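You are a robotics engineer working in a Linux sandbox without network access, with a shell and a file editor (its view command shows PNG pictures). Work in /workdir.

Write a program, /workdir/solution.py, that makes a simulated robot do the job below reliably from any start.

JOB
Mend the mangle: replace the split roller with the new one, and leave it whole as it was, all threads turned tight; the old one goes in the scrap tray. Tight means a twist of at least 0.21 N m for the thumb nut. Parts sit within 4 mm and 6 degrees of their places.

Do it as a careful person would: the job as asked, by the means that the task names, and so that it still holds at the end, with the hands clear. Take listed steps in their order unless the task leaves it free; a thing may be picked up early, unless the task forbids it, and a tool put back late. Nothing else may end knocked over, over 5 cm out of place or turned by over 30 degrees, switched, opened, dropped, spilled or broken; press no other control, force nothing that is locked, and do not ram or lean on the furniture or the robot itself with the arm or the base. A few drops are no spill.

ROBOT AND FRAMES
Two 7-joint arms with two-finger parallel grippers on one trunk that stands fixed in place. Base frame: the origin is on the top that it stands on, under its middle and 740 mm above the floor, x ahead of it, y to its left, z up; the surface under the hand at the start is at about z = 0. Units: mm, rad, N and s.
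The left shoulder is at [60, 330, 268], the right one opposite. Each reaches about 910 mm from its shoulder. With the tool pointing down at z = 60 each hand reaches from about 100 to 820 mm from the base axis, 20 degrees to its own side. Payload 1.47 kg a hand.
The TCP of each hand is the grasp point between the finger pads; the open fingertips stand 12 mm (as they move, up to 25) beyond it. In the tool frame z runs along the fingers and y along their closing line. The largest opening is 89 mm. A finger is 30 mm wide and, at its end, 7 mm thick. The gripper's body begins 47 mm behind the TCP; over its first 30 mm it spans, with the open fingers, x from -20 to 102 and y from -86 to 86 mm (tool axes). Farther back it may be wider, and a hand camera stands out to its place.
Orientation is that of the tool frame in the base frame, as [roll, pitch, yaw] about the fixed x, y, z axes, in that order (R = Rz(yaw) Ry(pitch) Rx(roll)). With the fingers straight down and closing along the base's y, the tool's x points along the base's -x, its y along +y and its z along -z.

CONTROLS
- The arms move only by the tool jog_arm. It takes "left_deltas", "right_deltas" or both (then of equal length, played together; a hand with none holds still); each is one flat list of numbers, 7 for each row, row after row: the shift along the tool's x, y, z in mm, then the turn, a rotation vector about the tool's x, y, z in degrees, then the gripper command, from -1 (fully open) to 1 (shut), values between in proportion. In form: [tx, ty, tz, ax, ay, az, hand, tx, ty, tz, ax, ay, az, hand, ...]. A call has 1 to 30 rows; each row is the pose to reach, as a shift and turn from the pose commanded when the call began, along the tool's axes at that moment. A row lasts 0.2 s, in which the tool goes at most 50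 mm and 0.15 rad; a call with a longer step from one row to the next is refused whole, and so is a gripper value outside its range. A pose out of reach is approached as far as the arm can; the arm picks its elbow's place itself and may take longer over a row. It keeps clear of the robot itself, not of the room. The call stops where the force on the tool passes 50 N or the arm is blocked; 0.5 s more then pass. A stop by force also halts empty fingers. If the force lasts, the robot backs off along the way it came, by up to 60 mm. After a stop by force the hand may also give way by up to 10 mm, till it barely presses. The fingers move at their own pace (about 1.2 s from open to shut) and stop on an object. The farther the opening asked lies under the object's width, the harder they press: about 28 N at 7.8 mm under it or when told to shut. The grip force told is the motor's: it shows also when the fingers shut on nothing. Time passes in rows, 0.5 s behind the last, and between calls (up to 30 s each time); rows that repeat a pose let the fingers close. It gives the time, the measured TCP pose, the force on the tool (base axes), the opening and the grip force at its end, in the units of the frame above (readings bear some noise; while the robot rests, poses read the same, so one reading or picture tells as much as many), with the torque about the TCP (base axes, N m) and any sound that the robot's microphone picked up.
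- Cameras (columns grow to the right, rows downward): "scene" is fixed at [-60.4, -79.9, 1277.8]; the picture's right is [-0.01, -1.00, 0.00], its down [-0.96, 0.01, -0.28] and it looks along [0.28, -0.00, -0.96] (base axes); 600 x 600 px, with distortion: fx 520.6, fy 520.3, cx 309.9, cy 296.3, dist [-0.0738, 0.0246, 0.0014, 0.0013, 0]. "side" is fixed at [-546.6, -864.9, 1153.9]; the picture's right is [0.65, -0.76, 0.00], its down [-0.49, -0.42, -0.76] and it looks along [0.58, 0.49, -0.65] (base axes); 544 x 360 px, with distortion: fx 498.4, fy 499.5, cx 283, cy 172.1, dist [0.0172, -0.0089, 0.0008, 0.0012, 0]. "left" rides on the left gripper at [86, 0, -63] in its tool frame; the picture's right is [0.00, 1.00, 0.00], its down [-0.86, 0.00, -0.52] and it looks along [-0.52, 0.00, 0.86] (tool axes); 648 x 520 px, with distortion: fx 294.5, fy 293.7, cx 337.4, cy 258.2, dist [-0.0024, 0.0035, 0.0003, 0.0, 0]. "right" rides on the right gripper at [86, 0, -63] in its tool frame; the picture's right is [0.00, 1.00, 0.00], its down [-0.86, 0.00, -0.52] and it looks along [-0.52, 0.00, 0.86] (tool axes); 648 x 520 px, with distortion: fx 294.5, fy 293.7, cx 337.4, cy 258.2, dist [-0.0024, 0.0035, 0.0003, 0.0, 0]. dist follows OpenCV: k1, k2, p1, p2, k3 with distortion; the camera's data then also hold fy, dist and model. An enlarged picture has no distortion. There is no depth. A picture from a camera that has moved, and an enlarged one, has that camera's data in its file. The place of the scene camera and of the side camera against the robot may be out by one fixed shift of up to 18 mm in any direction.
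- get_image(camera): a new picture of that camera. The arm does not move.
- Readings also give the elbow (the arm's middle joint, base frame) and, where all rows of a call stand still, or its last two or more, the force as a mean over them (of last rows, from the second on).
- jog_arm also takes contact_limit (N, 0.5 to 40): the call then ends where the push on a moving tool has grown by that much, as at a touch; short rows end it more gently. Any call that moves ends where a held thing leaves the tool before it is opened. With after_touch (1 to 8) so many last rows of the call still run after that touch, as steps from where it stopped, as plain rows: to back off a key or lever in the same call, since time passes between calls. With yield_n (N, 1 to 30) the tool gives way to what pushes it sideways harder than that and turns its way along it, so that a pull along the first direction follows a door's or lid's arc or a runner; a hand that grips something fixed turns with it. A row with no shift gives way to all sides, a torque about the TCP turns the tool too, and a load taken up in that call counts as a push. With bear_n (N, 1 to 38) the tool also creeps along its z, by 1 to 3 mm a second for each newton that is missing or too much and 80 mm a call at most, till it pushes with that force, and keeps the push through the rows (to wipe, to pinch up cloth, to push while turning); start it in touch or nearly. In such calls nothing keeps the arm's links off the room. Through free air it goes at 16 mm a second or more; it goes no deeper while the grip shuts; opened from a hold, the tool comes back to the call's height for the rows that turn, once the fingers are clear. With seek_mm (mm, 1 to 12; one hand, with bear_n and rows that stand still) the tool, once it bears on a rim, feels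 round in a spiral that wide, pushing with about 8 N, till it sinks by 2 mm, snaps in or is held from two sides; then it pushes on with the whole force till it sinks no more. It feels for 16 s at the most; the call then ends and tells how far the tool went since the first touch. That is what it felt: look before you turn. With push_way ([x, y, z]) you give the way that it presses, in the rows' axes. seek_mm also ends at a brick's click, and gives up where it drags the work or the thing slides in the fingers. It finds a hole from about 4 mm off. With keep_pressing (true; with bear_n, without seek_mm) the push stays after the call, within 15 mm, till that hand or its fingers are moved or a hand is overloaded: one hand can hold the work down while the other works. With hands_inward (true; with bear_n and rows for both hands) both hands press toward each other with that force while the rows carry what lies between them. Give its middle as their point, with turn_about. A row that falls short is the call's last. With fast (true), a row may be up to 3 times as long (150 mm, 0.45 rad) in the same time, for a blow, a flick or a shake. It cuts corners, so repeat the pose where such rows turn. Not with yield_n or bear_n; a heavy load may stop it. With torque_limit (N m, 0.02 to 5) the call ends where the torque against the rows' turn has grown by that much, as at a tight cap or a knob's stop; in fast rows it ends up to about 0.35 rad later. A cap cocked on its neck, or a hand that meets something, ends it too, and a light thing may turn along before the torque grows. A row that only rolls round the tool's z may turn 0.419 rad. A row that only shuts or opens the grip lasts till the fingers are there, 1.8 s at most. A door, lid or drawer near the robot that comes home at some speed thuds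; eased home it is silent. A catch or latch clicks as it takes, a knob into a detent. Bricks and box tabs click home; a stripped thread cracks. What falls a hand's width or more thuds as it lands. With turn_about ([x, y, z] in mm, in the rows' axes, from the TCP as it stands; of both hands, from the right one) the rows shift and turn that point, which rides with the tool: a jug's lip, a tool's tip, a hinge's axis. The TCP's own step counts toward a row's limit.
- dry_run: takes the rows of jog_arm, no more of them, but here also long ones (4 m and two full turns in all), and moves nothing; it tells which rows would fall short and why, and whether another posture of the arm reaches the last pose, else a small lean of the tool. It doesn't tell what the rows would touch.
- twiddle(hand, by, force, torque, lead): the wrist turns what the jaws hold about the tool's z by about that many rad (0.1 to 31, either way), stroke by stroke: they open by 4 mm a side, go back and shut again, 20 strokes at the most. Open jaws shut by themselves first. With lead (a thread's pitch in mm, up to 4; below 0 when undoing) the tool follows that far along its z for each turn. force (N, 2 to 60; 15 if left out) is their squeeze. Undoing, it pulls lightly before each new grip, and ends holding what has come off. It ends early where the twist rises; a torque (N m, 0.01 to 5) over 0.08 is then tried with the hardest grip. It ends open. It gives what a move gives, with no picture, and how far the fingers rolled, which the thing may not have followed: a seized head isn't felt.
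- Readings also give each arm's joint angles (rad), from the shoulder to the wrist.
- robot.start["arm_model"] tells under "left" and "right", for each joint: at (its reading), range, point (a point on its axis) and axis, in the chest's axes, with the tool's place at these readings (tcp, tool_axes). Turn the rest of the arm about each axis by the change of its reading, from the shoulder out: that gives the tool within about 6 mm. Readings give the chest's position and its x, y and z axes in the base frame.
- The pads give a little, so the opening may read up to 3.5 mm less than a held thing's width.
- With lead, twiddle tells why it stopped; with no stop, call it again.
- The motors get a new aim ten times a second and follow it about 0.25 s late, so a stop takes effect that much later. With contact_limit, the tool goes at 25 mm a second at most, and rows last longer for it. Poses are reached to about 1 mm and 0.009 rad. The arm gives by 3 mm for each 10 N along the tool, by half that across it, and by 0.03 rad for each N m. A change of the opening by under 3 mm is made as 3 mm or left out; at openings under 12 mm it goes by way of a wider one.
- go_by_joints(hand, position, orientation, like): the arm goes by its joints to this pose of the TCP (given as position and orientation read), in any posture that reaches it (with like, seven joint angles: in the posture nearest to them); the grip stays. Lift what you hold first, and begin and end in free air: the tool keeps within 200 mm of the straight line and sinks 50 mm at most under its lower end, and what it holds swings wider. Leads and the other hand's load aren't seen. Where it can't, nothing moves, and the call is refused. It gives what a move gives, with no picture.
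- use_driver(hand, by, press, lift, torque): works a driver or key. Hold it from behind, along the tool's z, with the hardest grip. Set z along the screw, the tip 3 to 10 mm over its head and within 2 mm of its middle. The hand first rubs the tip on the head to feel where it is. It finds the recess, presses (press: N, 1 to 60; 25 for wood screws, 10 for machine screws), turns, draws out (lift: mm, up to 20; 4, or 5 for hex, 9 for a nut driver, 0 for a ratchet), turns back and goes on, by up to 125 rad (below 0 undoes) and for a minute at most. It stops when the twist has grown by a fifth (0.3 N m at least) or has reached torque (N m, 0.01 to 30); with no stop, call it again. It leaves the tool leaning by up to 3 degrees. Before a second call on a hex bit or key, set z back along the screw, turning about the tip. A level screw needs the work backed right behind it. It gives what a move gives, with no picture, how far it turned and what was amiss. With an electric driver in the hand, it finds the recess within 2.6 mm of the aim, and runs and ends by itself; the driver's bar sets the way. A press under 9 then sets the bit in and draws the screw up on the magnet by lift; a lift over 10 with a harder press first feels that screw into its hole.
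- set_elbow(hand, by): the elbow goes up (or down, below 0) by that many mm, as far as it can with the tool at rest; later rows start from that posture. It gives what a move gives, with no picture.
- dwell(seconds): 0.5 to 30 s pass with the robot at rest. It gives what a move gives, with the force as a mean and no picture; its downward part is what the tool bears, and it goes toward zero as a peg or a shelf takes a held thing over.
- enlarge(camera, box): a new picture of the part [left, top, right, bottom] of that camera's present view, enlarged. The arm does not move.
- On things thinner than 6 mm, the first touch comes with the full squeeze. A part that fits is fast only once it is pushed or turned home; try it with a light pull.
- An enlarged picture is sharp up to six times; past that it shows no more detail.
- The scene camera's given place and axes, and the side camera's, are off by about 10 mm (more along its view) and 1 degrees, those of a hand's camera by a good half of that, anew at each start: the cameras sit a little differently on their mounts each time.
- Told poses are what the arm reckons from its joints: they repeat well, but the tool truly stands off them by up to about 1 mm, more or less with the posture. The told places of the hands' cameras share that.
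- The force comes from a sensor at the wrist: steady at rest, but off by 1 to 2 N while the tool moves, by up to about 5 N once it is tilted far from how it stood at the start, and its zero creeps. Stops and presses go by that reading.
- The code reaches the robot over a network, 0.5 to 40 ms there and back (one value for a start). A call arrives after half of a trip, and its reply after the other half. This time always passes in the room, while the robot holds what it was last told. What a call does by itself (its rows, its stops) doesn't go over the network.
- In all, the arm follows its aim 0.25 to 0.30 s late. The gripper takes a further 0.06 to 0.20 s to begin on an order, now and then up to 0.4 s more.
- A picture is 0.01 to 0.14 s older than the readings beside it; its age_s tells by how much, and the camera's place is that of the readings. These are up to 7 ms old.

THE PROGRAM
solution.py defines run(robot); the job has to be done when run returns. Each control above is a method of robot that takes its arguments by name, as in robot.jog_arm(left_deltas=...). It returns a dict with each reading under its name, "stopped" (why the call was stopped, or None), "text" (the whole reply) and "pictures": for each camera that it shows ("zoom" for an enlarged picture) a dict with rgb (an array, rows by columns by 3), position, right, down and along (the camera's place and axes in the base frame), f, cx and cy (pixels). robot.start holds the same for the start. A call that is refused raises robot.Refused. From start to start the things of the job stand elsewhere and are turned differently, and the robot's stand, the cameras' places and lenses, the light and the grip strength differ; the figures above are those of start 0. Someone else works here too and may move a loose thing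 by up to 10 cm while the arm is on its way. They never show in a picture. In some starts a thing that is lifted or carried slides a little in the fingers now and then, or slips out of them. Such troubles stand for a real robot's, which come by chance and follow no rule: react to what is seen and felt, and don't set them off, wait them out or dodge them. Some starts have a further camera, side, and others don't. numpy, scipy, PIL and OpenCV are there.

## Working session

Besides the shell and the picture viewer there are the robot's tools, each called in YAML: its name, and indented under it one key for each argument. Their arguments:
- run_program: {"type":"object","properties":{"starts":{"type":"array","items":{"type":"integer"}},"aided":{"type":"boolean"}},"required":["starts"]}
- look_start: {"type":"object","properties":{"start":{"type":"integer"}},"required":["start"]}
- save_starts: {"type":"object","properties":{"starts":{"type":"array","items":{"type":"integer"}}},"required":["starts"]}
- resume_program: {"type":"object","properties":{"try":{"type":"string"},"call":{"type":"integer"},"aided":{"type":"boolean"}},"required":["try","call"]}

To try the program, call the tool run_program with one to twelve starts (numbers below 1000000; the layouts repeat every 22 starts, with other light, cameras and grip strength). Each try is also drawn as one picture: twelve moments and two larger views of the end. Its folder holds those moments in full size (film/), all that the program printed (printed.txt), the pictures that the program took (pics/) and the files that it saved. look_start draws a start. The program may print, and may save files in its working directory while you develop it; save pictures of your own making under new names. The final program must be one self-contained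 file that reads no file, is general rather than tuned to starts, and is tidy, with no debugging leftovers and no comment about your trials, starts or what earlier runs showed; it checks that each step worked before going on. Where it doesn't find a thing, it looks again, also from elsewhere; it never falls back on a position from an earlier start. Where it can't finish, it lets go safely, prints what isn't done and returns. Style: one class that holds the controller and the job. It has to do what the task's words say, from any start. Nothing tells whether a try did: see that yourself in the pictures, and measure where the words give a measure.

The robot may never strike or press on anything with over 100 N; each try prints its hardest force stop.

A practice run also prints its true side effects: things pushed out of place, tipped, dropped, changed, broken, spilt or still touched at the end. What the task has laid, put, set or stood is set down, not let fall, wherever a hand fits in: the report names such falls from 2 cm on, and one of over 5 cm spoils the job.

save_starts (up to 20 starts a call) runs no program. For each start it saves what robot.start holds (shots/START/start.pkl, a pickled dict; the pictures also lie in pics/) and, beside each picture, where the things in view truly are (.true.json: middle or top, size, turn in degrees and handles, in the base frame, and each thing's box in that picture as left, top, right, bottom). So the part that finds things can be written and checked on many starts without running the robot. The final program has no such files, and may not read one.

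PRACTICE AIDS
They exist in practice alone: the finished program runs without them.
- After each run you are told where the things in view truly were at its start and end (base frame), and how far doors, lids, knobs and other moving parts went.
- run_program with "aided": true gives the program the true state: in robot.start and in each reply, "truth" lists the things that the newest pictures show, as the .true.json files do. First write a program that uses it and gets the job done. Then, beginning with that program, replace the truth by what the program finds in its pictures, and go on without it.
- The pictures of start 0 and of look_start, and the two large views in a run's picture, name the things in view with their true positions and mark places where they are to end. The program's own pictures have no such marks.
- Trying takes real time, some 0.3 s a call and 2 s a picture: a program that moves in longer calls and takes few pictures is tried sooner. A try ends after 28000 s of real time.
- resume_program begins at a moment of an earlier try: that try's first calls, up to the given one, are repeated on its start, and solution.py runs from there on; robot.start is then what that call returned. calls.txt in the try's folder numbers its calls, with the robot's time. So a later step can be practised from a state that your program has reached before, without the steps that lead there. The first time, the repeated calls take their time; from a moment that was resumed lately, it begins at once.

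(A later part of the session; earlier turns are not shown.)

run_program:
  starts: [136,137,138,139,140,141,142,143,144,145,146,147]
  aided: true

```text
start 136: the program ran to its end; ended at 619 s after 328 calls; force stops 0; side effects: mg nut1 on the floor; picture: runs/033_start136/film.png
truly, at the start (base frame, mm): mangle frame middle [175.0, 55.0, 117.0], turned -92.0 degrees; crank roller middle [174.0, 24.0, 64.0], turned -92.0 degrees; new roller middle [300.0, -300.0, 34.0], turned 0.0 degrees; bearing block middle [179.0, 175.0, 160.0], turned 88.0 degrees; bearing block middle [171.0, -65.0, 160.0], turned -92.0 degrees; leaf spring middle [175.0, 55.0, 190.0], turned -92.0 degrees; top bar middle [175.0, 55.0, 210.0], turned -92.0 degrees; thumb nut middle [158.0, 176.0, 227.0], turned -92.0 degrees; thumb nut middle [192.0, -65.0, 227.0], turned -92.0 degrees; split roller middle [175.0, 55.0, 129.0], turned -92.0 degrees; scrap top [294.0, 433.0, 4.0], turned -70.0 degrees
truly, at the end (base frame, mm): mangle frame middle [175.0, 55.0, 117.0], turned -92.0 degrees; crank roller middle [174.0, 24.0, 64.0], turned -92.0 degrees; new roller middle [300.0, -300.0, 34.0], turned 0.0 degrees; bearing block middle [179.0, 175.0, 160.0], turned 88.0 degrees; bearing block middle [171.0, -65.0, 160.0], turned -92.0 degrees; leaf spring middle [175.0, 55.0, 190.0], turned -92.0 degrees; top bar middle [175.0, 55.0, 210.0], turned -92.0 degrees; thumb nut middle [401.0, 156.0, 9.0], turned -18.0 degrees; thumb nut middle [626.0, -92.0, -731.0], turned 68.0 degrees; split roller middle [175.0, 55.0, 129.0], turned -92.0 degrees; scrap top [294.0, 433.0, 4.0], turned -70.0 degrees
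[53] FORCED SLIP first thumb nut [376.8, 155.4, 41.1] 0.0
[53] first thumb nut has slipped.
[81] FORCED SLIP second thumb nut [288.6, -60.2, 216.7] 0.0
[81] second thumb nut has slipped.
[130] second thumb nut isn't to be seen.
[326] ABORT KeyError: 'too many tries'
[326] steps 1/14 cpu 89

start 137: the program ran to its end; ended at 816 s after 452 calls; force stops 0; side effects: mg split was dropped, not set down; picture: runs/033_start137/film.png
truly, at the start (base frame, mm): mangle frame middle [168.0, 10.0, 117.0], turned -79.0 degrees; crank roller middle [173.0, -20.0, 64.0], turned -79.0 degrees; new roller middle [216.0, -437.0, 29.0], turned 83.0 degrees; bearing block middle [145.0, 129.0, 160.0], turned 101.0 degrees; bearing block middle [190.0, -108.0, 160.0], turned -79.0 degrees; leaf spring middle [168.0, 10.0, 190.0], turned -79.0 degrees; top bar middle [168.0, 10.0, 210.0], turned -79.0 degrees; thumb nut middle [125.0, 124.0, 227.0], turned -79.0 degrees; thumb nut middle [211.0, -104.0, 227.0], turned -79.0 degrees; split roller middle [168.0, 10.0, 129.0], turned -79.0 degrees; scrap top [317.0, 306.0, 4.0], turned -106.0 degrees
truly, at the end (base frame, mm): mangle frame middle [168.0, 10.0, 117.0], turned -79.0 degrees; crank roller middle [174.0, -20.0, 64.0], turned -79.0 degrees; new roller middle [216.0, -437.0, 29.0], turned 83.0 degrees; bearing block middle [399.0, 61.0, 26.0], turned 101.0 degrees; bearing block middle [400.0, -132.0, 26.0], turned -109.0 degrees; leaf spring middle [400.0, 420.0, 11.0], turned -19.0 degrees; top bar middle [520.0, 107.0, 8.0], turned -109.0 degrees; thumb nut middle [352.0, 133.0, 9.0], turned 4.0 degrees; thumb nut middle [376.0, -38.0, 9.0], turned -3.0 degrees; split roller middle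 [225.0, -4.0, 94.0], turned -115.0 degrees; scrap top [317.0, 306.0, 4.0], turned -106.0 degrees
[162] FORCED SLIP split roller [217.4, 67.2, 287.9] 0.0
[162] split roller has slipped.
[227] split roller isn't to be seen.
[451] ABORT KeyError: 'too many tries'
[451] steps 6/14 cpu 157

start 138: the program ran to its end; ended at 1819 s after 898 calls; force stops 1, the hardest at 50 N; side effects: mg nut1 is still touched; picture: runs/033_start138/film.png
truly, at the start (base frame, mm): mangle frame middle [396.0, -76.0, 117.0], turned 20.0 degrees; crank roller middle [425.0, -65.0, 64.0], turned 20.0 degrees; new roller middle [850.0, -21.0, 30.0], turned 160.0 degrees; bearing block middle [282.0, -116.0, 160.0], turned -160.0 degrees; bearing block middle [509.0, -35.0, 160.0], turned 20.0 degrees; leaf spring middle [396.0, -76.0, 190.0], turned 20.0 degrees; top bar middle [396.0, -76.0, 210.0], turned 20.0 degrees; thumb nut middle [290.0, -136.0, 227.0], turned 20.0 degrees; thumb nut middle [501.0, -16.0, 227.0], turned 20.0 degrees; split roller middle [396.0, -76.0, 129.0], turned 20.0 degrees
truly, at the end (base frame, mm): mangle frame middle [396.0, -76.0, 117.0], turned 20.0 degrees; crank roller middle [425.0, -66.0, 64.0], turned 20.0 degrees; new roller middle [395.0, -76.0, 129.0], turned -160.0 degrees; bearing block middle [282.0, -116.0, 160.0], turned -160.0 degrees; bearing block middle [509.0, -35.0, 160.0], turned 20.0 degrees; leaf spring middle [397.0, -75.0, 190.0], turned 20.0 degrees; top bar middle [396.0, -75.0, 210.0], turned 20.0 degrees; thumb nut middle [290.0, -136.0, 227.0], turned 125.0 degrees; thumb nut middle [502.0, -15.0, 227.0], turned 67.0 degrees; split roller middle [143.0, 52.0, 26.0], turned 95.0 degrees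; scrap top [143.0, 51.0, 4.0], turned 5.0 degrees; roller rest middle [850.0, 50.0, 19.0], turned 0.0 degrees; scrap tray middle [143.0, 51.0, 15.0], turned 5.0 degrees
[52] FORCED SLIP first thumb nut [327.6, 107.3, 39.0] 0.0
[52] first thumb nut has slipped.
[99] FORCED SLIP top bar [577.2, -134.4, 198.1] 0.0
[99] top bar has slipped.
[117] FORCED SLIP top bar [462.4, -163.2, 94.3] 0.0
[117] top bar has slipped.
[132] fingers met something on their way to the top bar.
[191] FORCED SLIP first bearing block [326.2, -301.2, 67.9] 0.0
[191] first bearing block has slipped.
[339] FORCED SLIP first bearing block [230.5, 173.8, 95.8] 0.0
[339] first bearing block has slipped.
[362] FORCED SLIP first bearing block [423.2, 147.2, 108.5] 0.0
[362] first bearing block has slipped.
[524] top bar won't go into its seat.
[549] FORCED SLIP top bar [427.1, -64.8, 263.5] 0.0
[549] top bar has slipped.
[628] first thumb nut isn't between the fingers.
[723] first thumb nut turns without coming tight.
[748] right arm was stopped: stopped in row 30 (right hand): the force on the tool passed its limit at 50 N (the readings are from after the stop); the commanded pose is now the measured one.
[815] first thumb nut turns without coming tight.
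[840] right arm was stopped: stopped in row 30 (right hand): the held thing left the tool; the commanded pose is now the measured one.
[891] first thumb nut turns without coming tight.
[891] ABORT KeyError: 'too many tries'
[891] steps 13/14 cpu 95

start 139: the program ran to its end; ended at 1473 s after 675 calls; force stops 0; side effects: mg nut1 is still touched; mg split was dropped, not set down; picture: runs/033_start139/film.png
truly, at the start (base frame, mm): mangle frame middle [169.0, -98.0, 117.0], turned -74.0 degrees; crank roller middle [177.0, -128.0, 64.0], turned -74.0 degrees; new roller middle [226.0, -475.0, 30.0], turned -69.0 degrees; bearing block middle [137.0, 18.0, 160.0], turned 106.0 degrees; bearing block middle [201.0, -214.0, 160.0], turned -74.0 degrees; leaf spring middle [169.0, -98.0, 190.0], turned -74.0 degrees; top bar middle [169.0, -98.0, 210.0], turned -74.0 degrees; thumb nut middle [117.0, 12.0, 227.0], turned -74.0 degrees; thumb nut middle [222.0, -208.0, 227.0], turned -74.0 degrees; split roller middle [169.0, -98.0, 129.0], turned -74.0 degrees; scrap top [340.0, 276.0, 4.0], turned -73.0 degrees
truly, at the end (base frame, mm): mangle frame middle [169.0, -98.0, 117.0], turned -75.0 degrees; crank roller middle [178.0, -128.0, 64.0], turned -75.0 degrees; new roller middle [169.0, -99.0, 129.0], turned 106.0 degrees; bearing block middle [137.0, 18.0, 160.0], turned 105.0 degrees; bearing block middle [201.0, -215.0, 160.0], turned -75.0 degrees; leaf spring middle [170.0, -98.0, 190.0], turned -75.0 degrees; top bar middle [169.0, -99.0, 210.0], turned -74.0 degrees; thumb nut middle [329.0, 61.0, 9.0], turned 84.0 degrees; thumb nut middle [221.0, -208.0, 227.0], turned 38.0 degrees; split roller middle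 [338.0, 277.0, 26.0], turned 17.0 degrees; scrap top [340.0, 276.0, 4.0], turned -73.0 degrees; roller rest middle [300.0, -500.0, 19.0], turned -90.0 degrees
[78] FORCED SLIP second thumb nut [318.9, -183.4, 208.0] 0.0
[78] second thumb nut has slipped.
[161] FORCED SLIP split roller [338.6, 275.9, 73.5] 0.0
[161] split roller has slipped.
[245] FORCED SLIP first bearing block [135.0, 16.3, 261.2] 0.0
[245] first bearing block has slipped.
[278] fingers met something on their way to the leaf spring.
[316] FORCED SLIP top bar [177.3, -129.8, 263.3] 0.0
[316] top bar has slipped.
[401] second thumb nut turns without coming tight.
[429] second thumb nut won't come off its thread.
[490] second thumb nut turns without coming tight.
[513] right arm was stopped: stopped in row 30 (right hand): the held thing left the tool; the commanded pose is now the measured one.
[591] second thumb nut won't go into its seat.
[671] second thumb nut turns without coming tight.
[671] ABORT KeyError: 'too many tries'
[671] steps 12/14 cpu 53

start 140: the program ran to its end; ended at 1016 s after 590 calls; force stops 0; side effects: none; picture: runs/033_start140/film.png
truly, at the start (base frame, mm): mangle frame middle [176.0, -29.0, 117.0], turned -82.0 degrees; crank roller middle [180.0, -60.0, 64.0], turned -82.0 degrees; new roller middle [350.0, -350.0, 34.0], turned 0.0 degrees; bearing block middle [192.0, -148.0, 160.0], turned -82.0 degrees; top bar middle [176.0, -29.0, 210.0], turned -82.0 degrees; thumb nut middle [139.0, 87.0, 227.0], turned -82.0 degrees; thumb nut middle [212.0, -145.0, 227.0], turned -82.0 degrees; split roller middle [176.0, -29.0, 129.0], turned -82.0 degrees; scrap top [367.0, 339.0, 4.0], turned -95.0 degrees; roller rest middle [350.0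, -350.0, 19.0], turned -90.0 degrees
truly, at the end (base frame, mm): mangle frame middle [176.0, -29.0, 117.0], turned -82.0 degrees; crank roller middle [180.0, -60.0, 64.0], turned -82.0 degrees; new roller middle [176.0, -29.0, 129.0], turned 98.0 degrees; bearing block middle [160.0, 90.0, 160.0], turned 98.0 degrees; bearing block middle [192.0, -148.0, 160.0], turned -82.0 degrees; leaf spring middle [176.0, -29.0, 190.0], turned -82.0 degrees; top bar middle [176.0, -29.0, 210.0], turned -83.0 degrees; thumb nut middle [139.0, 87.0, 227.0], turned 130.0 degrees; thumb nut middle [212.0, -145.0, 227.0], turned -72.0 degrees; split roller middle [367.0, 339.0, 26.0], turned -5.0 degrees; scrap top [367.0, 339.0, 4.0], turned -95.0 degrees
[54] FORCED SLIP first thumb nut [352.3, 108.1, 88.8] 0.0
[54] first thumb nut has slipped.
[127] FORCED SLIP first bearing block [158.5, 88.9, 309.6] 0.0
[127] first bearing block has slipped.
[160] FORCED SLIP second bearing block [360.4, -195.9, 171.5] 0.0
[160] second bearing block has slipped.
[202] FORCED SLIP new roller [329.0, -157.3, 267.7] 0.0
[202] new roller has slipped.
[249] new roller isn't to be seen.
[307] FORCED SLIP second bearing block [299.6, -231.8, 89.5] 0.0
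[307] second bearing block has slipped.
[348] FORCED SLIP second bearing block [399.3, -227.7, 115.9] 0.0
[348] second bearing block has slipped.
[406] FORCED SLIP leaf spring [328.3, 11.9, 91.3] 0.0
[406] leaf spring has slipped.
[419] leaf spring isn't between the fingers.
[583] steps 14/14 cpu 143

start 141: the program ran to its end; ended at 837 s after 566 calls; force stops 0; side effects: none; picture: runs/033_start141/film.png
truly, at the start (base frame, mm): mangle frame middle [177.0, -35.0, 117.0], turned -81.0 degrees; crank roller middle [182.0, -65.0, 64.0], turned -81.0 degrees; new roller middle [300.0, -400.0, 34.0], turned 0.0 degrees; bearing block middle [157.0, 84.0, 160.0], turned 99.0 degrees; bearing block middle [197.0, -153.0, 160.0], turned -81.0 degrees; leaf spring middle [177.0, -35.0, 190.0], turned -81.0 degrees; top bar middle [177.0, -35.0, 210.0], turned -81.0 degrees; thumb nut middle [136.0, 80.0, 227.0], turned -81.0 degrees; thumb nut middle [217.0, -150.0, 227.0], turned -81.0 degrees; split roller middle [177.0, -35.0, 129.0], turned -81.0 degrees; scrap top [294.0, 338.0, 4.0], turned -85.0 degrees; mangle leaflet middle [565.0, -450.0, 133.0], turned -90.0 degrees
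truly, at the end (base frame, mm): mangle frame middle [177.0, -35.0, 117.0], turned -81.0 degrees; crank roller middle [182.0, -65.0, 64.0], turned -81.0 degrees; new roller middle [177.0, -35.0, 129.0], turned 99.0 degrees; bearing block middle [157.0, 84.0, 160.0], turned 99.0 degrees; bearing block middle [197.0, -153.0, 160.0], turned -80.0 degrees; leaf spring middle [177.0, -34.0, 190.0], turned -81.0 degrees; top bar middle [257.0, 11.0, 17.0], turned -81.0 degrees; thumb nut middle [352.0, 108.0, 9.0], turned -58.0 degrees; thumb nut middle [400.0, -108.0, 9.0], turned -68.0 degrees; split roller middle [293.0, 339.0, 26.0], turned 5.0 degrees; scrap top [294.0, 338.0, 4.0], turned -85.0 degrees; scrap tray middle [294.0, 338.0, 15.0], turned -85.0 degrees
[155] split roller has slipped.
[227] first bearing block has slipped.
[254] FORCED SLIP first bearing block [330.0, 200.3, 53.3] 0.0
[254] first bearing block has slipped.
[374] FORCED SLIP leaf spring [208.9, -539.6, 90.9] 0.0
[374] leaf spring has slipped.
[391] FORCED SLIP leaf spring [375.0, -341.4, 215.0] 0.0
[391] leaf spring has slipped.
[415] Trying again: no hand gets to the leaf spring.
[481] FORCED SLIP top bar [240.0, 44.1, 281.1] 0.0
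[481] top bar has slipped.
[502] Trying again: no hand gets to the top bar.
[562] ABORT KeyError: 'too many tries'
[562] steps 11/14 cpu 146

start 142: the program ran to its end; ended at 1207 s after 544 calls; force stops 0; side effects: mg block1 on the floor; picture: runs/033_start142/film.png
truly, at the start (base frame, mm): mangle frame middle [442.0, -121.0, 117.0], turned -8.0 degrees; crank roller middle [473.0, -125.0, 64.0], turned -8.0 degrees; new roller middle [814.0, -61.0, 34.0], turned 83.0 degrees; bearing block middle [323.0, -105.0, 160.0], turned 172.0 degrees; bearing block middle [561.0, -138.0, 160.0], turned -8.0 degrees; leaf spring middle [442.0, -121.0, 190.0], turned -8.0 degrees; top bar middle [442.0, -121.0, 210.0], turned -8.0 degrees; thumb nut middle [320.0, -125.0, 227.0], turned -8.0 degrees; thumb nut middle [564.0, -117.0, 227.0], turned -8.0 degrees; split roller middle [442.0, -121.0, 129.0], turned -8.0 degrees; scrap top [165.0, 62.0, 4.0], turned -11.0 degrees; scrap tray middle [165.0, 62.0, 15.0], turned -11.0 degrees
truly, at the end (base frame, mm): mangle frame middle [441.0, -121.0, 117.0], turned -8.0 degrees; crank roller middle [472.0, -125.0, 64.0], turned -8.0 degrees; new roller middle [440.0, -121.0, 129.0], turned 172.0 degrees; bearing block middle [328.0, 154.0, 26.0], turned 172.0 degrees; bearing block middle [55.0, -534.0, -725.0], turned 0.0 degrees; leaf spring middle [447.0, 325.0, 8.0], turned 172.0 degrees; top bar middle [520.0, 155.0, 8.0], turned -38.0 degrees; thumb nut middle [395.0, 131.0, 9.0], turned 68.0 degrees; thumb nut middle [424.0, -299.0, 9.0], turned 16.0 degrees; split roller middle [158.0, 63.0, 26.0], turned 80.0 degrees; scrap top [160.0, 64.0, 4.0], turned -10.0 degrees
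[112] FORCED SLIP leaf spring [431.5, -9.0, 285.4] 0.0
[112] leaf spring has slipped.
[191] FORCED SLIP split roller [330.4, 22.7, 256.9] 0.0
[191] split roller has slipped.
[252] FORCED SLIP second bearing block [560.7, -138.2, 310.3] 0.0
[252] second bearing block has slipped.
[309] second bearing block isn't to be seen.
[541] ABORT KeyError: 'too many tries'
[541] steps 8/14 cpu 402

start 143: the program ran to its end; ended at 626 s after 338 calls; force stops 0; side effects: none; picture: runs/033_start143/film.png
truly, at the start (base frame, mm): mangle frame middle [230.0, 90.0, 117.0], turned -115.0 degrees; crank roller middle [217.0, 62.0, 64.0], turned -115.0 degrees; new roller middle [350.0, -250.0, 34.0], turned 0.0 degrees; bearing block middle [281.0, 199.0, 160.0], turned 65.0 degrees; bearing block middle [179.0, -19.0, 160.0], turned -115.0 degrees; top bar middle [230.0, 90.0, 210.0], turned -115.0 degrees; thumb nut middle [262.0, 207.0, 227.0], turned -115.0 degrees; thumb nut middle [198.0, -28.0, 227.0], turned -115.0 degrees; split roller middle [230.0, 90.0, 129.0], turned -115.0 degrees; scrap top [363.0, 516.0, 4.0], turned -82.0 degrees
truly, at the end (base frame, mm): mangle frame middle [230.0, 90.0, 117.0], turned -115.0 degrees; crank roller middle [217.0, 62.0, 64.0], turned -115.0 degrees; new roller middle [350.0, -250.0, 34.0], turned 0.0 degrees; bearing block middle [281.0, 199.0, 160.0], turned 65.0 degrees; bearing block middle [179.0, -19.0, 160.0], turned -115.0 degrees; leaf spring middle [262.0, 45.0, 100.0], turned -149.0 degrees; top bar middle [513.0, 230.0, 8.0], turned -52.0 degrees; thumb nut middle [469.0, 117.0, 9.0], turned 160.0 degrees; thumb nut middle [376.0, -85.0, 9.0], turned -58.0 degrees; split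 roller middle [230.0, 90.0, 129.0], turned -115.0 degrees; scrap top [363.0, 516.0, 4.0], turned -82.0 degrees; roller rest middle [350.0, -250.0, 19.0], turned -90.0 degrees
[53] FORCED SLIP first thumb nut [472.5, 130.9, 88.8] 0.0
[53] first thumb nut has slipped.
[131] FORCED SLIP top bar [525.3, 303.0, 87.7] 0.0
[131] top bar has slipped.
[153] FORCED SLIP top bar [525.5, 302.5, 86.8] 0.0
[153] top bar has slipped.
[170] FORCED SLIP leaf spring [394.1, 35.2, 201.8] 0.0
[170] leaf spring has slipped.
[222] leaf spring isn't to be seen.
[286] Trying again: no hand gets to the leaf spring.
[334] ABORT KeyError: 'too many tries'
[334] steps 3/14 cpu 191

start 144: the program ran to its end; ended at 754 s after 436 calls; force stops 0; side effects: mg split was dropped, not set down; picture: runs/033_start144/film.png
truly, at the start (base frame, mm): mangle frame middle [429.0, -61.0, 117.0], turned 6.0 degrees; crank roller middle [460.0, -58.0, 64.0], turned 6.0 degrees; new roller middle [850.0, 50.0, 34.0], turned 90.0 degrees; bearing block middle [309.0, -73.0, 160.0], turned -174.0 degrees; bearing block middle [549.0, -48.0, 160.0], turned 6.0 degrees; leaf spring middle [429.0, -61.0, 190.0], turned 6.0 degrees; top bar middle [429.0, -61.0, 210.0], turned 6.0 degrees; thumb nut middle [312.0, -94.0, 227.0], turned 6.0 degrees; thumb nut middle [546.0, -27.0, 227.0], turned 6.0 degrees; split roller middle [429.0, -61.0, 129.0], turned 6.0 degrees; scrap top [180.0, 50.0, 4.0], turned 5.0 degrees
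truly, at the end (base frame, mm): mangle frame middle [428.0, -61.0, 117.0], turned 6.0 degrees; crank roller middle [459.0, -58.0, 64.0], turned 6.0 degrees; new roller middle [850.0, 50.0, 34.0], turned 90.0 degrees; bearing block middle [328.0, -299.0, 26.0], turned -174.0 degrees; bearing block middle [642.0, -276.0, 26.0], turned 7.0 degrees; leaf spring middle [326.0, -225.0, 11.0], turned 9.0 degrees; top bar middle [448.0, 157.0, 8.0], turned 6.0 degrees; thumb nut middle [424.0, -276.0, 9.0], turned 11.0 degrees; thumb nut middle [544.0, -251.0, 9.0], turned 28.0 degrees; split roller middle [375.0, -1.0, 86.0], turned 63.0 degrees; scrap top [180.0, 50.0, 4.0], turned 5.0 degrees
[115] FORCED SLIP leaf spring [327.8, -228.0, 91.6] 0.0
[115] leaf spring has slipped.
[162] FORCED SLIP split roller [429.0, -60.8, 288.1] 0.0
[162] split roller has slipped.
[179] FORCED SLIP split roller [300.0, 62.1, 239.6] 0.0
[179] split roller has slipped.
[265] split roller isn't to be seen.
[433] ABORT KeyError: 'too many tries'
[433] steps 6/14 cpu 145

start 145: the program ran to its end; ended at 918 s after 534 calls; force stops 0; side effects: mg spring was dropped, not set down; mg block0 was dropped, not set down; mg block1 was dropped, not set down; mg nut1 was dropped, not set down; mg yoke was dropped, not set down; picture: runs/033_start145/film.png
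truly, at the start (base frame, mm): mangle frame middle [208.0, 19.0, 117.0], turned -115.0 degrees; crank roller middle [195.0, -9.0, 64.0], turned -115.0 degrees; new roller middle [350.0, -250.0, 34.0], turned 0.0 degrees; bearing block middle [260.0, 127.0, 160.0], turned 65.0 degrees; bearing block middle [157.0, -90.0, 160.0], turned -115.0 degrees; leaf spring middle [208.0, 19.0, 190.0], turned -115.0 degrees; top bar middle [208.0, 19.0, 210.0], turned -115.0 degrees; thumb nut middle [241.0, 136.0, 227.0], turned -115.0 degrees; thumb nut middle [176.0, -99.0, 227.0], turned -115.0 degrees; split roller middle [208.0, 19.0, 129.0], turned -115.0 degrees; scrap top [338.0, 480.0, 4.0], turned -86.0 degrees
truly, at the end (base frame, mm): mangle frame middle [208.0, 19.0, 117.0], turned -115.0 degrees; crank roller middle [195.0, -9.0, 64.0], turned -115.0 degrees; new roller middle [209.0, 18.0, 129.0], turned 65.0 degrees; bearing block middle [260.0, 127.0, 160.0], turned 65.0 degrees; bearing block middle [157.0, -90.0, 160.0], turned -115.0 degrees; leaf spring middle [209.0, 19.0, 190.0], turned 65.0 degrees; top bar middle [209.0, 18.0, 210.0], turned -115.0 degrees; thumb nut middle [241.0, 136.0, 227.0], turned -99.0 degrees; thumb nut middle [176.0, -99.0, 227.0], turned -129.0 degrees; split roller middle [338.0, 480.0, 26.0], turned 3.0 degrees; scrap top [338.0, 480.0, 4.0], turned -86.0 degrees
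[53] FORCED SLIP first thumb nut [448.1, 60.1, 40.5] 0.0
[53] first thumb nut has slipped.
[81] FORCED SLIP second thumb nut [375.6, -109.1, 87.4] 0.0
[81] second thumb nut has slipped.
[98] FORCED SLIP top bar [426.5, 172.2, 159.5] 0.0
[98] top bar has slipped.
[147] FORCED SLIP first bearing block [351.5, 21.4, 213.2] 0.0
[147] first bearing block has slipped.
[164] FORCED SLIP first bearing block [390.7, -8.4, 108.6] 0.0
[164] first bearing block has slipped.
[239] FORCED SLIP second bearing block [157.3, -89.4, 260.7] 0.0
[239] second bearing block has slipped.
[274] FORCED SLIP first bearing block [444.5, -12.4, 91.9] 0.0
[274] first bearing block has slipped.
[303] first bearing block isn't between the fingers.
[373] FORCED SLIP leaf spring [394.2, 100.2, 285.0] 0.0
[373] leaf spring has slipped.
[391] FORCED SLIP leaf spring [313.0, 614.7, 93.8] 0.0
[391] leaf spring has slipped.
[525] steps 14/14 cpu 89

start 146: the program ran to its end; ended at 1425 s after 839 calls; force stops 0; side effects: mg nut1 on the floor; picture: runs/033_start146/film.png
truly, at the start (base frame, mm): mangle frame middle [184.0, -27.0, 117.0], turned -80.0 degrees; crank roller middle [189.0, -57.0, 64.0], turned -80.0 degrees; new roller middle [300.0, -400.0, 34.0], turned 0.0 degrees; bearing block middle [162.0, 92.0, 160.0], turned 100.0 degrees; bearing block middle [205.0, -145.0, 160.0], turned -80.0 degrees; leaf spring middle [184.0, -27.0, 190.0], turned -80.0 degrees; top bar middle [184.0, -27.0, 210.0], turned -80.0 degrees; thumb nut middle [142.0, 88.0, 227.0], turned -80.0 degrees; thumb nut middle [225.0, -141.0, 227.0], turned -80.0 degrees; split roller middle [184.0, -27.0, 129.0], turned -80.0 degrees; scrap top [300.0, 367.0, 4.0], turned -96.0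 degrees; roller rest middle [300.0, -400.0, 19.0], turned -90.0 degrees; mangle leaflet middle [565.0, -450.0, 133.0], turned -90.0 degrees
truly, at the end (base frame, mm): mangle frame middle [184.0, -27.0, 117.0], turned -80.0 degrees; crank roller middle [189.0, -57.0, 64.0], turned -80.0 degrees; new roller middle [184.0, -27.0, 129.0], turned 100.0 degrees; bearing block middle [162.0, 92.0, 161.0], turned 100.0 degrees; bearing block middle [205.0, -145.0, 161.0], turned -80.0 degrees; leaf spring middle [183.0, -26.0, 190.0], turned 100.0 degrees; top bar middle [184.0, -27.0, 210.0], turned 100.0 degrees; thumb nut middle [225.0, -141.0, 227.0], turned 145.0 degrees; thumb nut middle [1163.0, -2632.0, -725.0], turned -11.0 degrees; split roller middle [302.0, 366.0, 26.0], turned -5.0 degrees; scrap top [300.0, 367.0, 4.0], turned -96.0 degrees
[51] FORCED SLIP first thumb nut [255.0, 101.1, 281.8] 0.0
[51] first thumb nut has slipped.
[85] FORCED SLIP second thumb nut [399.9, -108.5, 88.2] 0.0
[85] second thumb nut has slipped.
[109] FORCED SLIP top bar [403.8, 132.2, 86.8] 0.0
[109] top bar has slipped.
[144] first bearing block has slipped.
[198] FORCED SLIP new roller [316.7, -128.1, 288.1] 0.0
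[198] new roller has slipped.
[352] FORCED SLIP second thumb nut [268.7, -123.9, 281.9] 0.0
[352] second thumb nut has slipped.
[369] FORCED SLIP second thumb nut [225.4, -143.1, 281.9] 0.0
[369] second thumb nut has slipped.
[396] fingers met something on their way to the second thumb nut.
[432] second thumb nut has slipped.
[556] first thumb nut isn't to be seen.
[833] ABORT KeyError: 'too many tries'
[833] steps 13/14 cpu 214

start 147: the program ran to its end; ended at 1640 s after 652 calls; force stops 0; side effects: mg nut0 is still touched; picture: runs/033_start147/film.png
truly, at the start (base frame, mm): mangle frame middle [190.0, -96.0, 117.0], turned -70.0 degrees; crank roller middle [200.0, -125.0, 64.0], turned -70.0 degrees; new roller middle [300.0, -400.0, 34.0], turned 0.0 degrees; bearing block middle [150.0, 17.0, 160.0], turned 110.0 degrees; bearing block middle [230.0, -209.0, 160.0], turned -70.0 degrees; top bar middle [190.0, -96.0, 210.0], turned -70.0 degrees; thumb nut middle [130.0, 10.0, 227.0], turned -70.0 degrees; thumb nut middle [250.0, -202.0, 227.0], turned -70.0 degrees; split roller middle [190.0, -96.0, 129.0], turned -70.0 degrees; scrap top [318.0, 364.0, 4.0], turned -71.0 degrees; mangle leaflet middle [569.0, -468.0, 133.0], turned -89.0 degrees; roller rest middle [300.0, -400.0, 19.0], turned -90.0 degrees
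truly, at the end (base frame, mm): mangle frame middle [190.0, -96.0, 117.0], turned -71.0 degrees; crank roller middle [200.0, -125.0, 64.0], turned -71.0 degrees; new roller middle [191.0, -97.0, 129.0], turned 109.0 degrees; bearing block middle [150.0, 17.0, 160.0], turned 110.0 degrees; bearing block middle [230.0, -210.0, 160.0], turned -71.0 degrees; leaf spring middle [190.0, -96.0, 189.0], turned 109.0 degrees; top bar middle [190.0, -96.0, 210.0], turned -71.0 degrees; thumb nut middle [131.0, 10.0, 227.0], turned 53.0 degrees; thumb nut middle [250.0, -202.0, 227.0], turned 123.0 degrees; split roller middle [318.0, 364.0, 26.0], turned 19.0 degrees; scrap top [318.0, 364.0, 4.0], turned -71.0 degrees; folded beige shorts middle [86.0, 89.0, -163.0], turned 91.0 degrees; folded grey shorts middle [89.0, 101.0, -179.0], turned 89.0 degrees
[59] FORCED SLIP first thumb nut [329.0, 107.5, 88.2] 0.0
[59] first thumb nut has slipped.
[128] FORCED SLIP leaf spring [320.9, -400.3, 177.6] 0.0
[128] leaf spring has slipped.
[285] FORCED SLIP leaf spring [324.4, -432.3, 163.6] 0.0
[285] leaf spring has slipped.
[478] first thumb nut turns without coming tight.
[502] right arm was stopped: stopped in row 28 (right hand): the held thing left the tool; the commanded pose is now the measured one.
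[552] first thumb nut turns without coming tight.
[575] right arm was stopped: stopped in row 26 (right hand): the held thing left the tool; the commanded pose is now the measured one.
[626] first thumb nut turns without coming tight.
[649] right arm was stopped: stopped in row 30 (right hand): the held thing left the tool; the commanded pose is now the measured one.
[649] ABORT KeyError: 'too many tries'
[649] steps 13/14 cpu 95
```

```bash
cd /workdir && ls && ls src dev && wc -l src/*.py && ls tries 2>/dev/null | tail -30
```

```text
dev
pics
runs
shots
solution.py
src
start0
summ.py
dev:
base.py
build.py
crop.py
dims.pkl
e1.py
e2.py
e3.py
e4.py
e5.py
ed.py
first.py
fitdims.py
kin0.py
lg.sh
log.py
mkresume.py
mlog.py
mock.py
models0.py
mont.py
plain.py
reach.py
rec.py
slip.py
state.py
sweep.sh
t1.py
t10.py
t11.py
t12.py
t13.py
t14.py
t15.py
t16.py
t17.py
t18.py
t19.py
t2.py
t20.py
t3.py
t4.py
t5.py
t6.py
t7.py
t8.py
t9.py
t9b.py
t9c.py
t9d.py
util.py

src:
00_head.py
10_solids.py
20_things.py
30_vision.py
35_search.py
40_arms.py
50_grips.py
60_mender.py
   108 src/00_head.py
    99 src/10_solids.py
   114 src/20_things.py
   175 src/30_vision.py
   190 src/35_search.py
   170 src/40_arms.py
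   156 src/50_grips.py
  1007 src/60_mender.py
  2019 total
```

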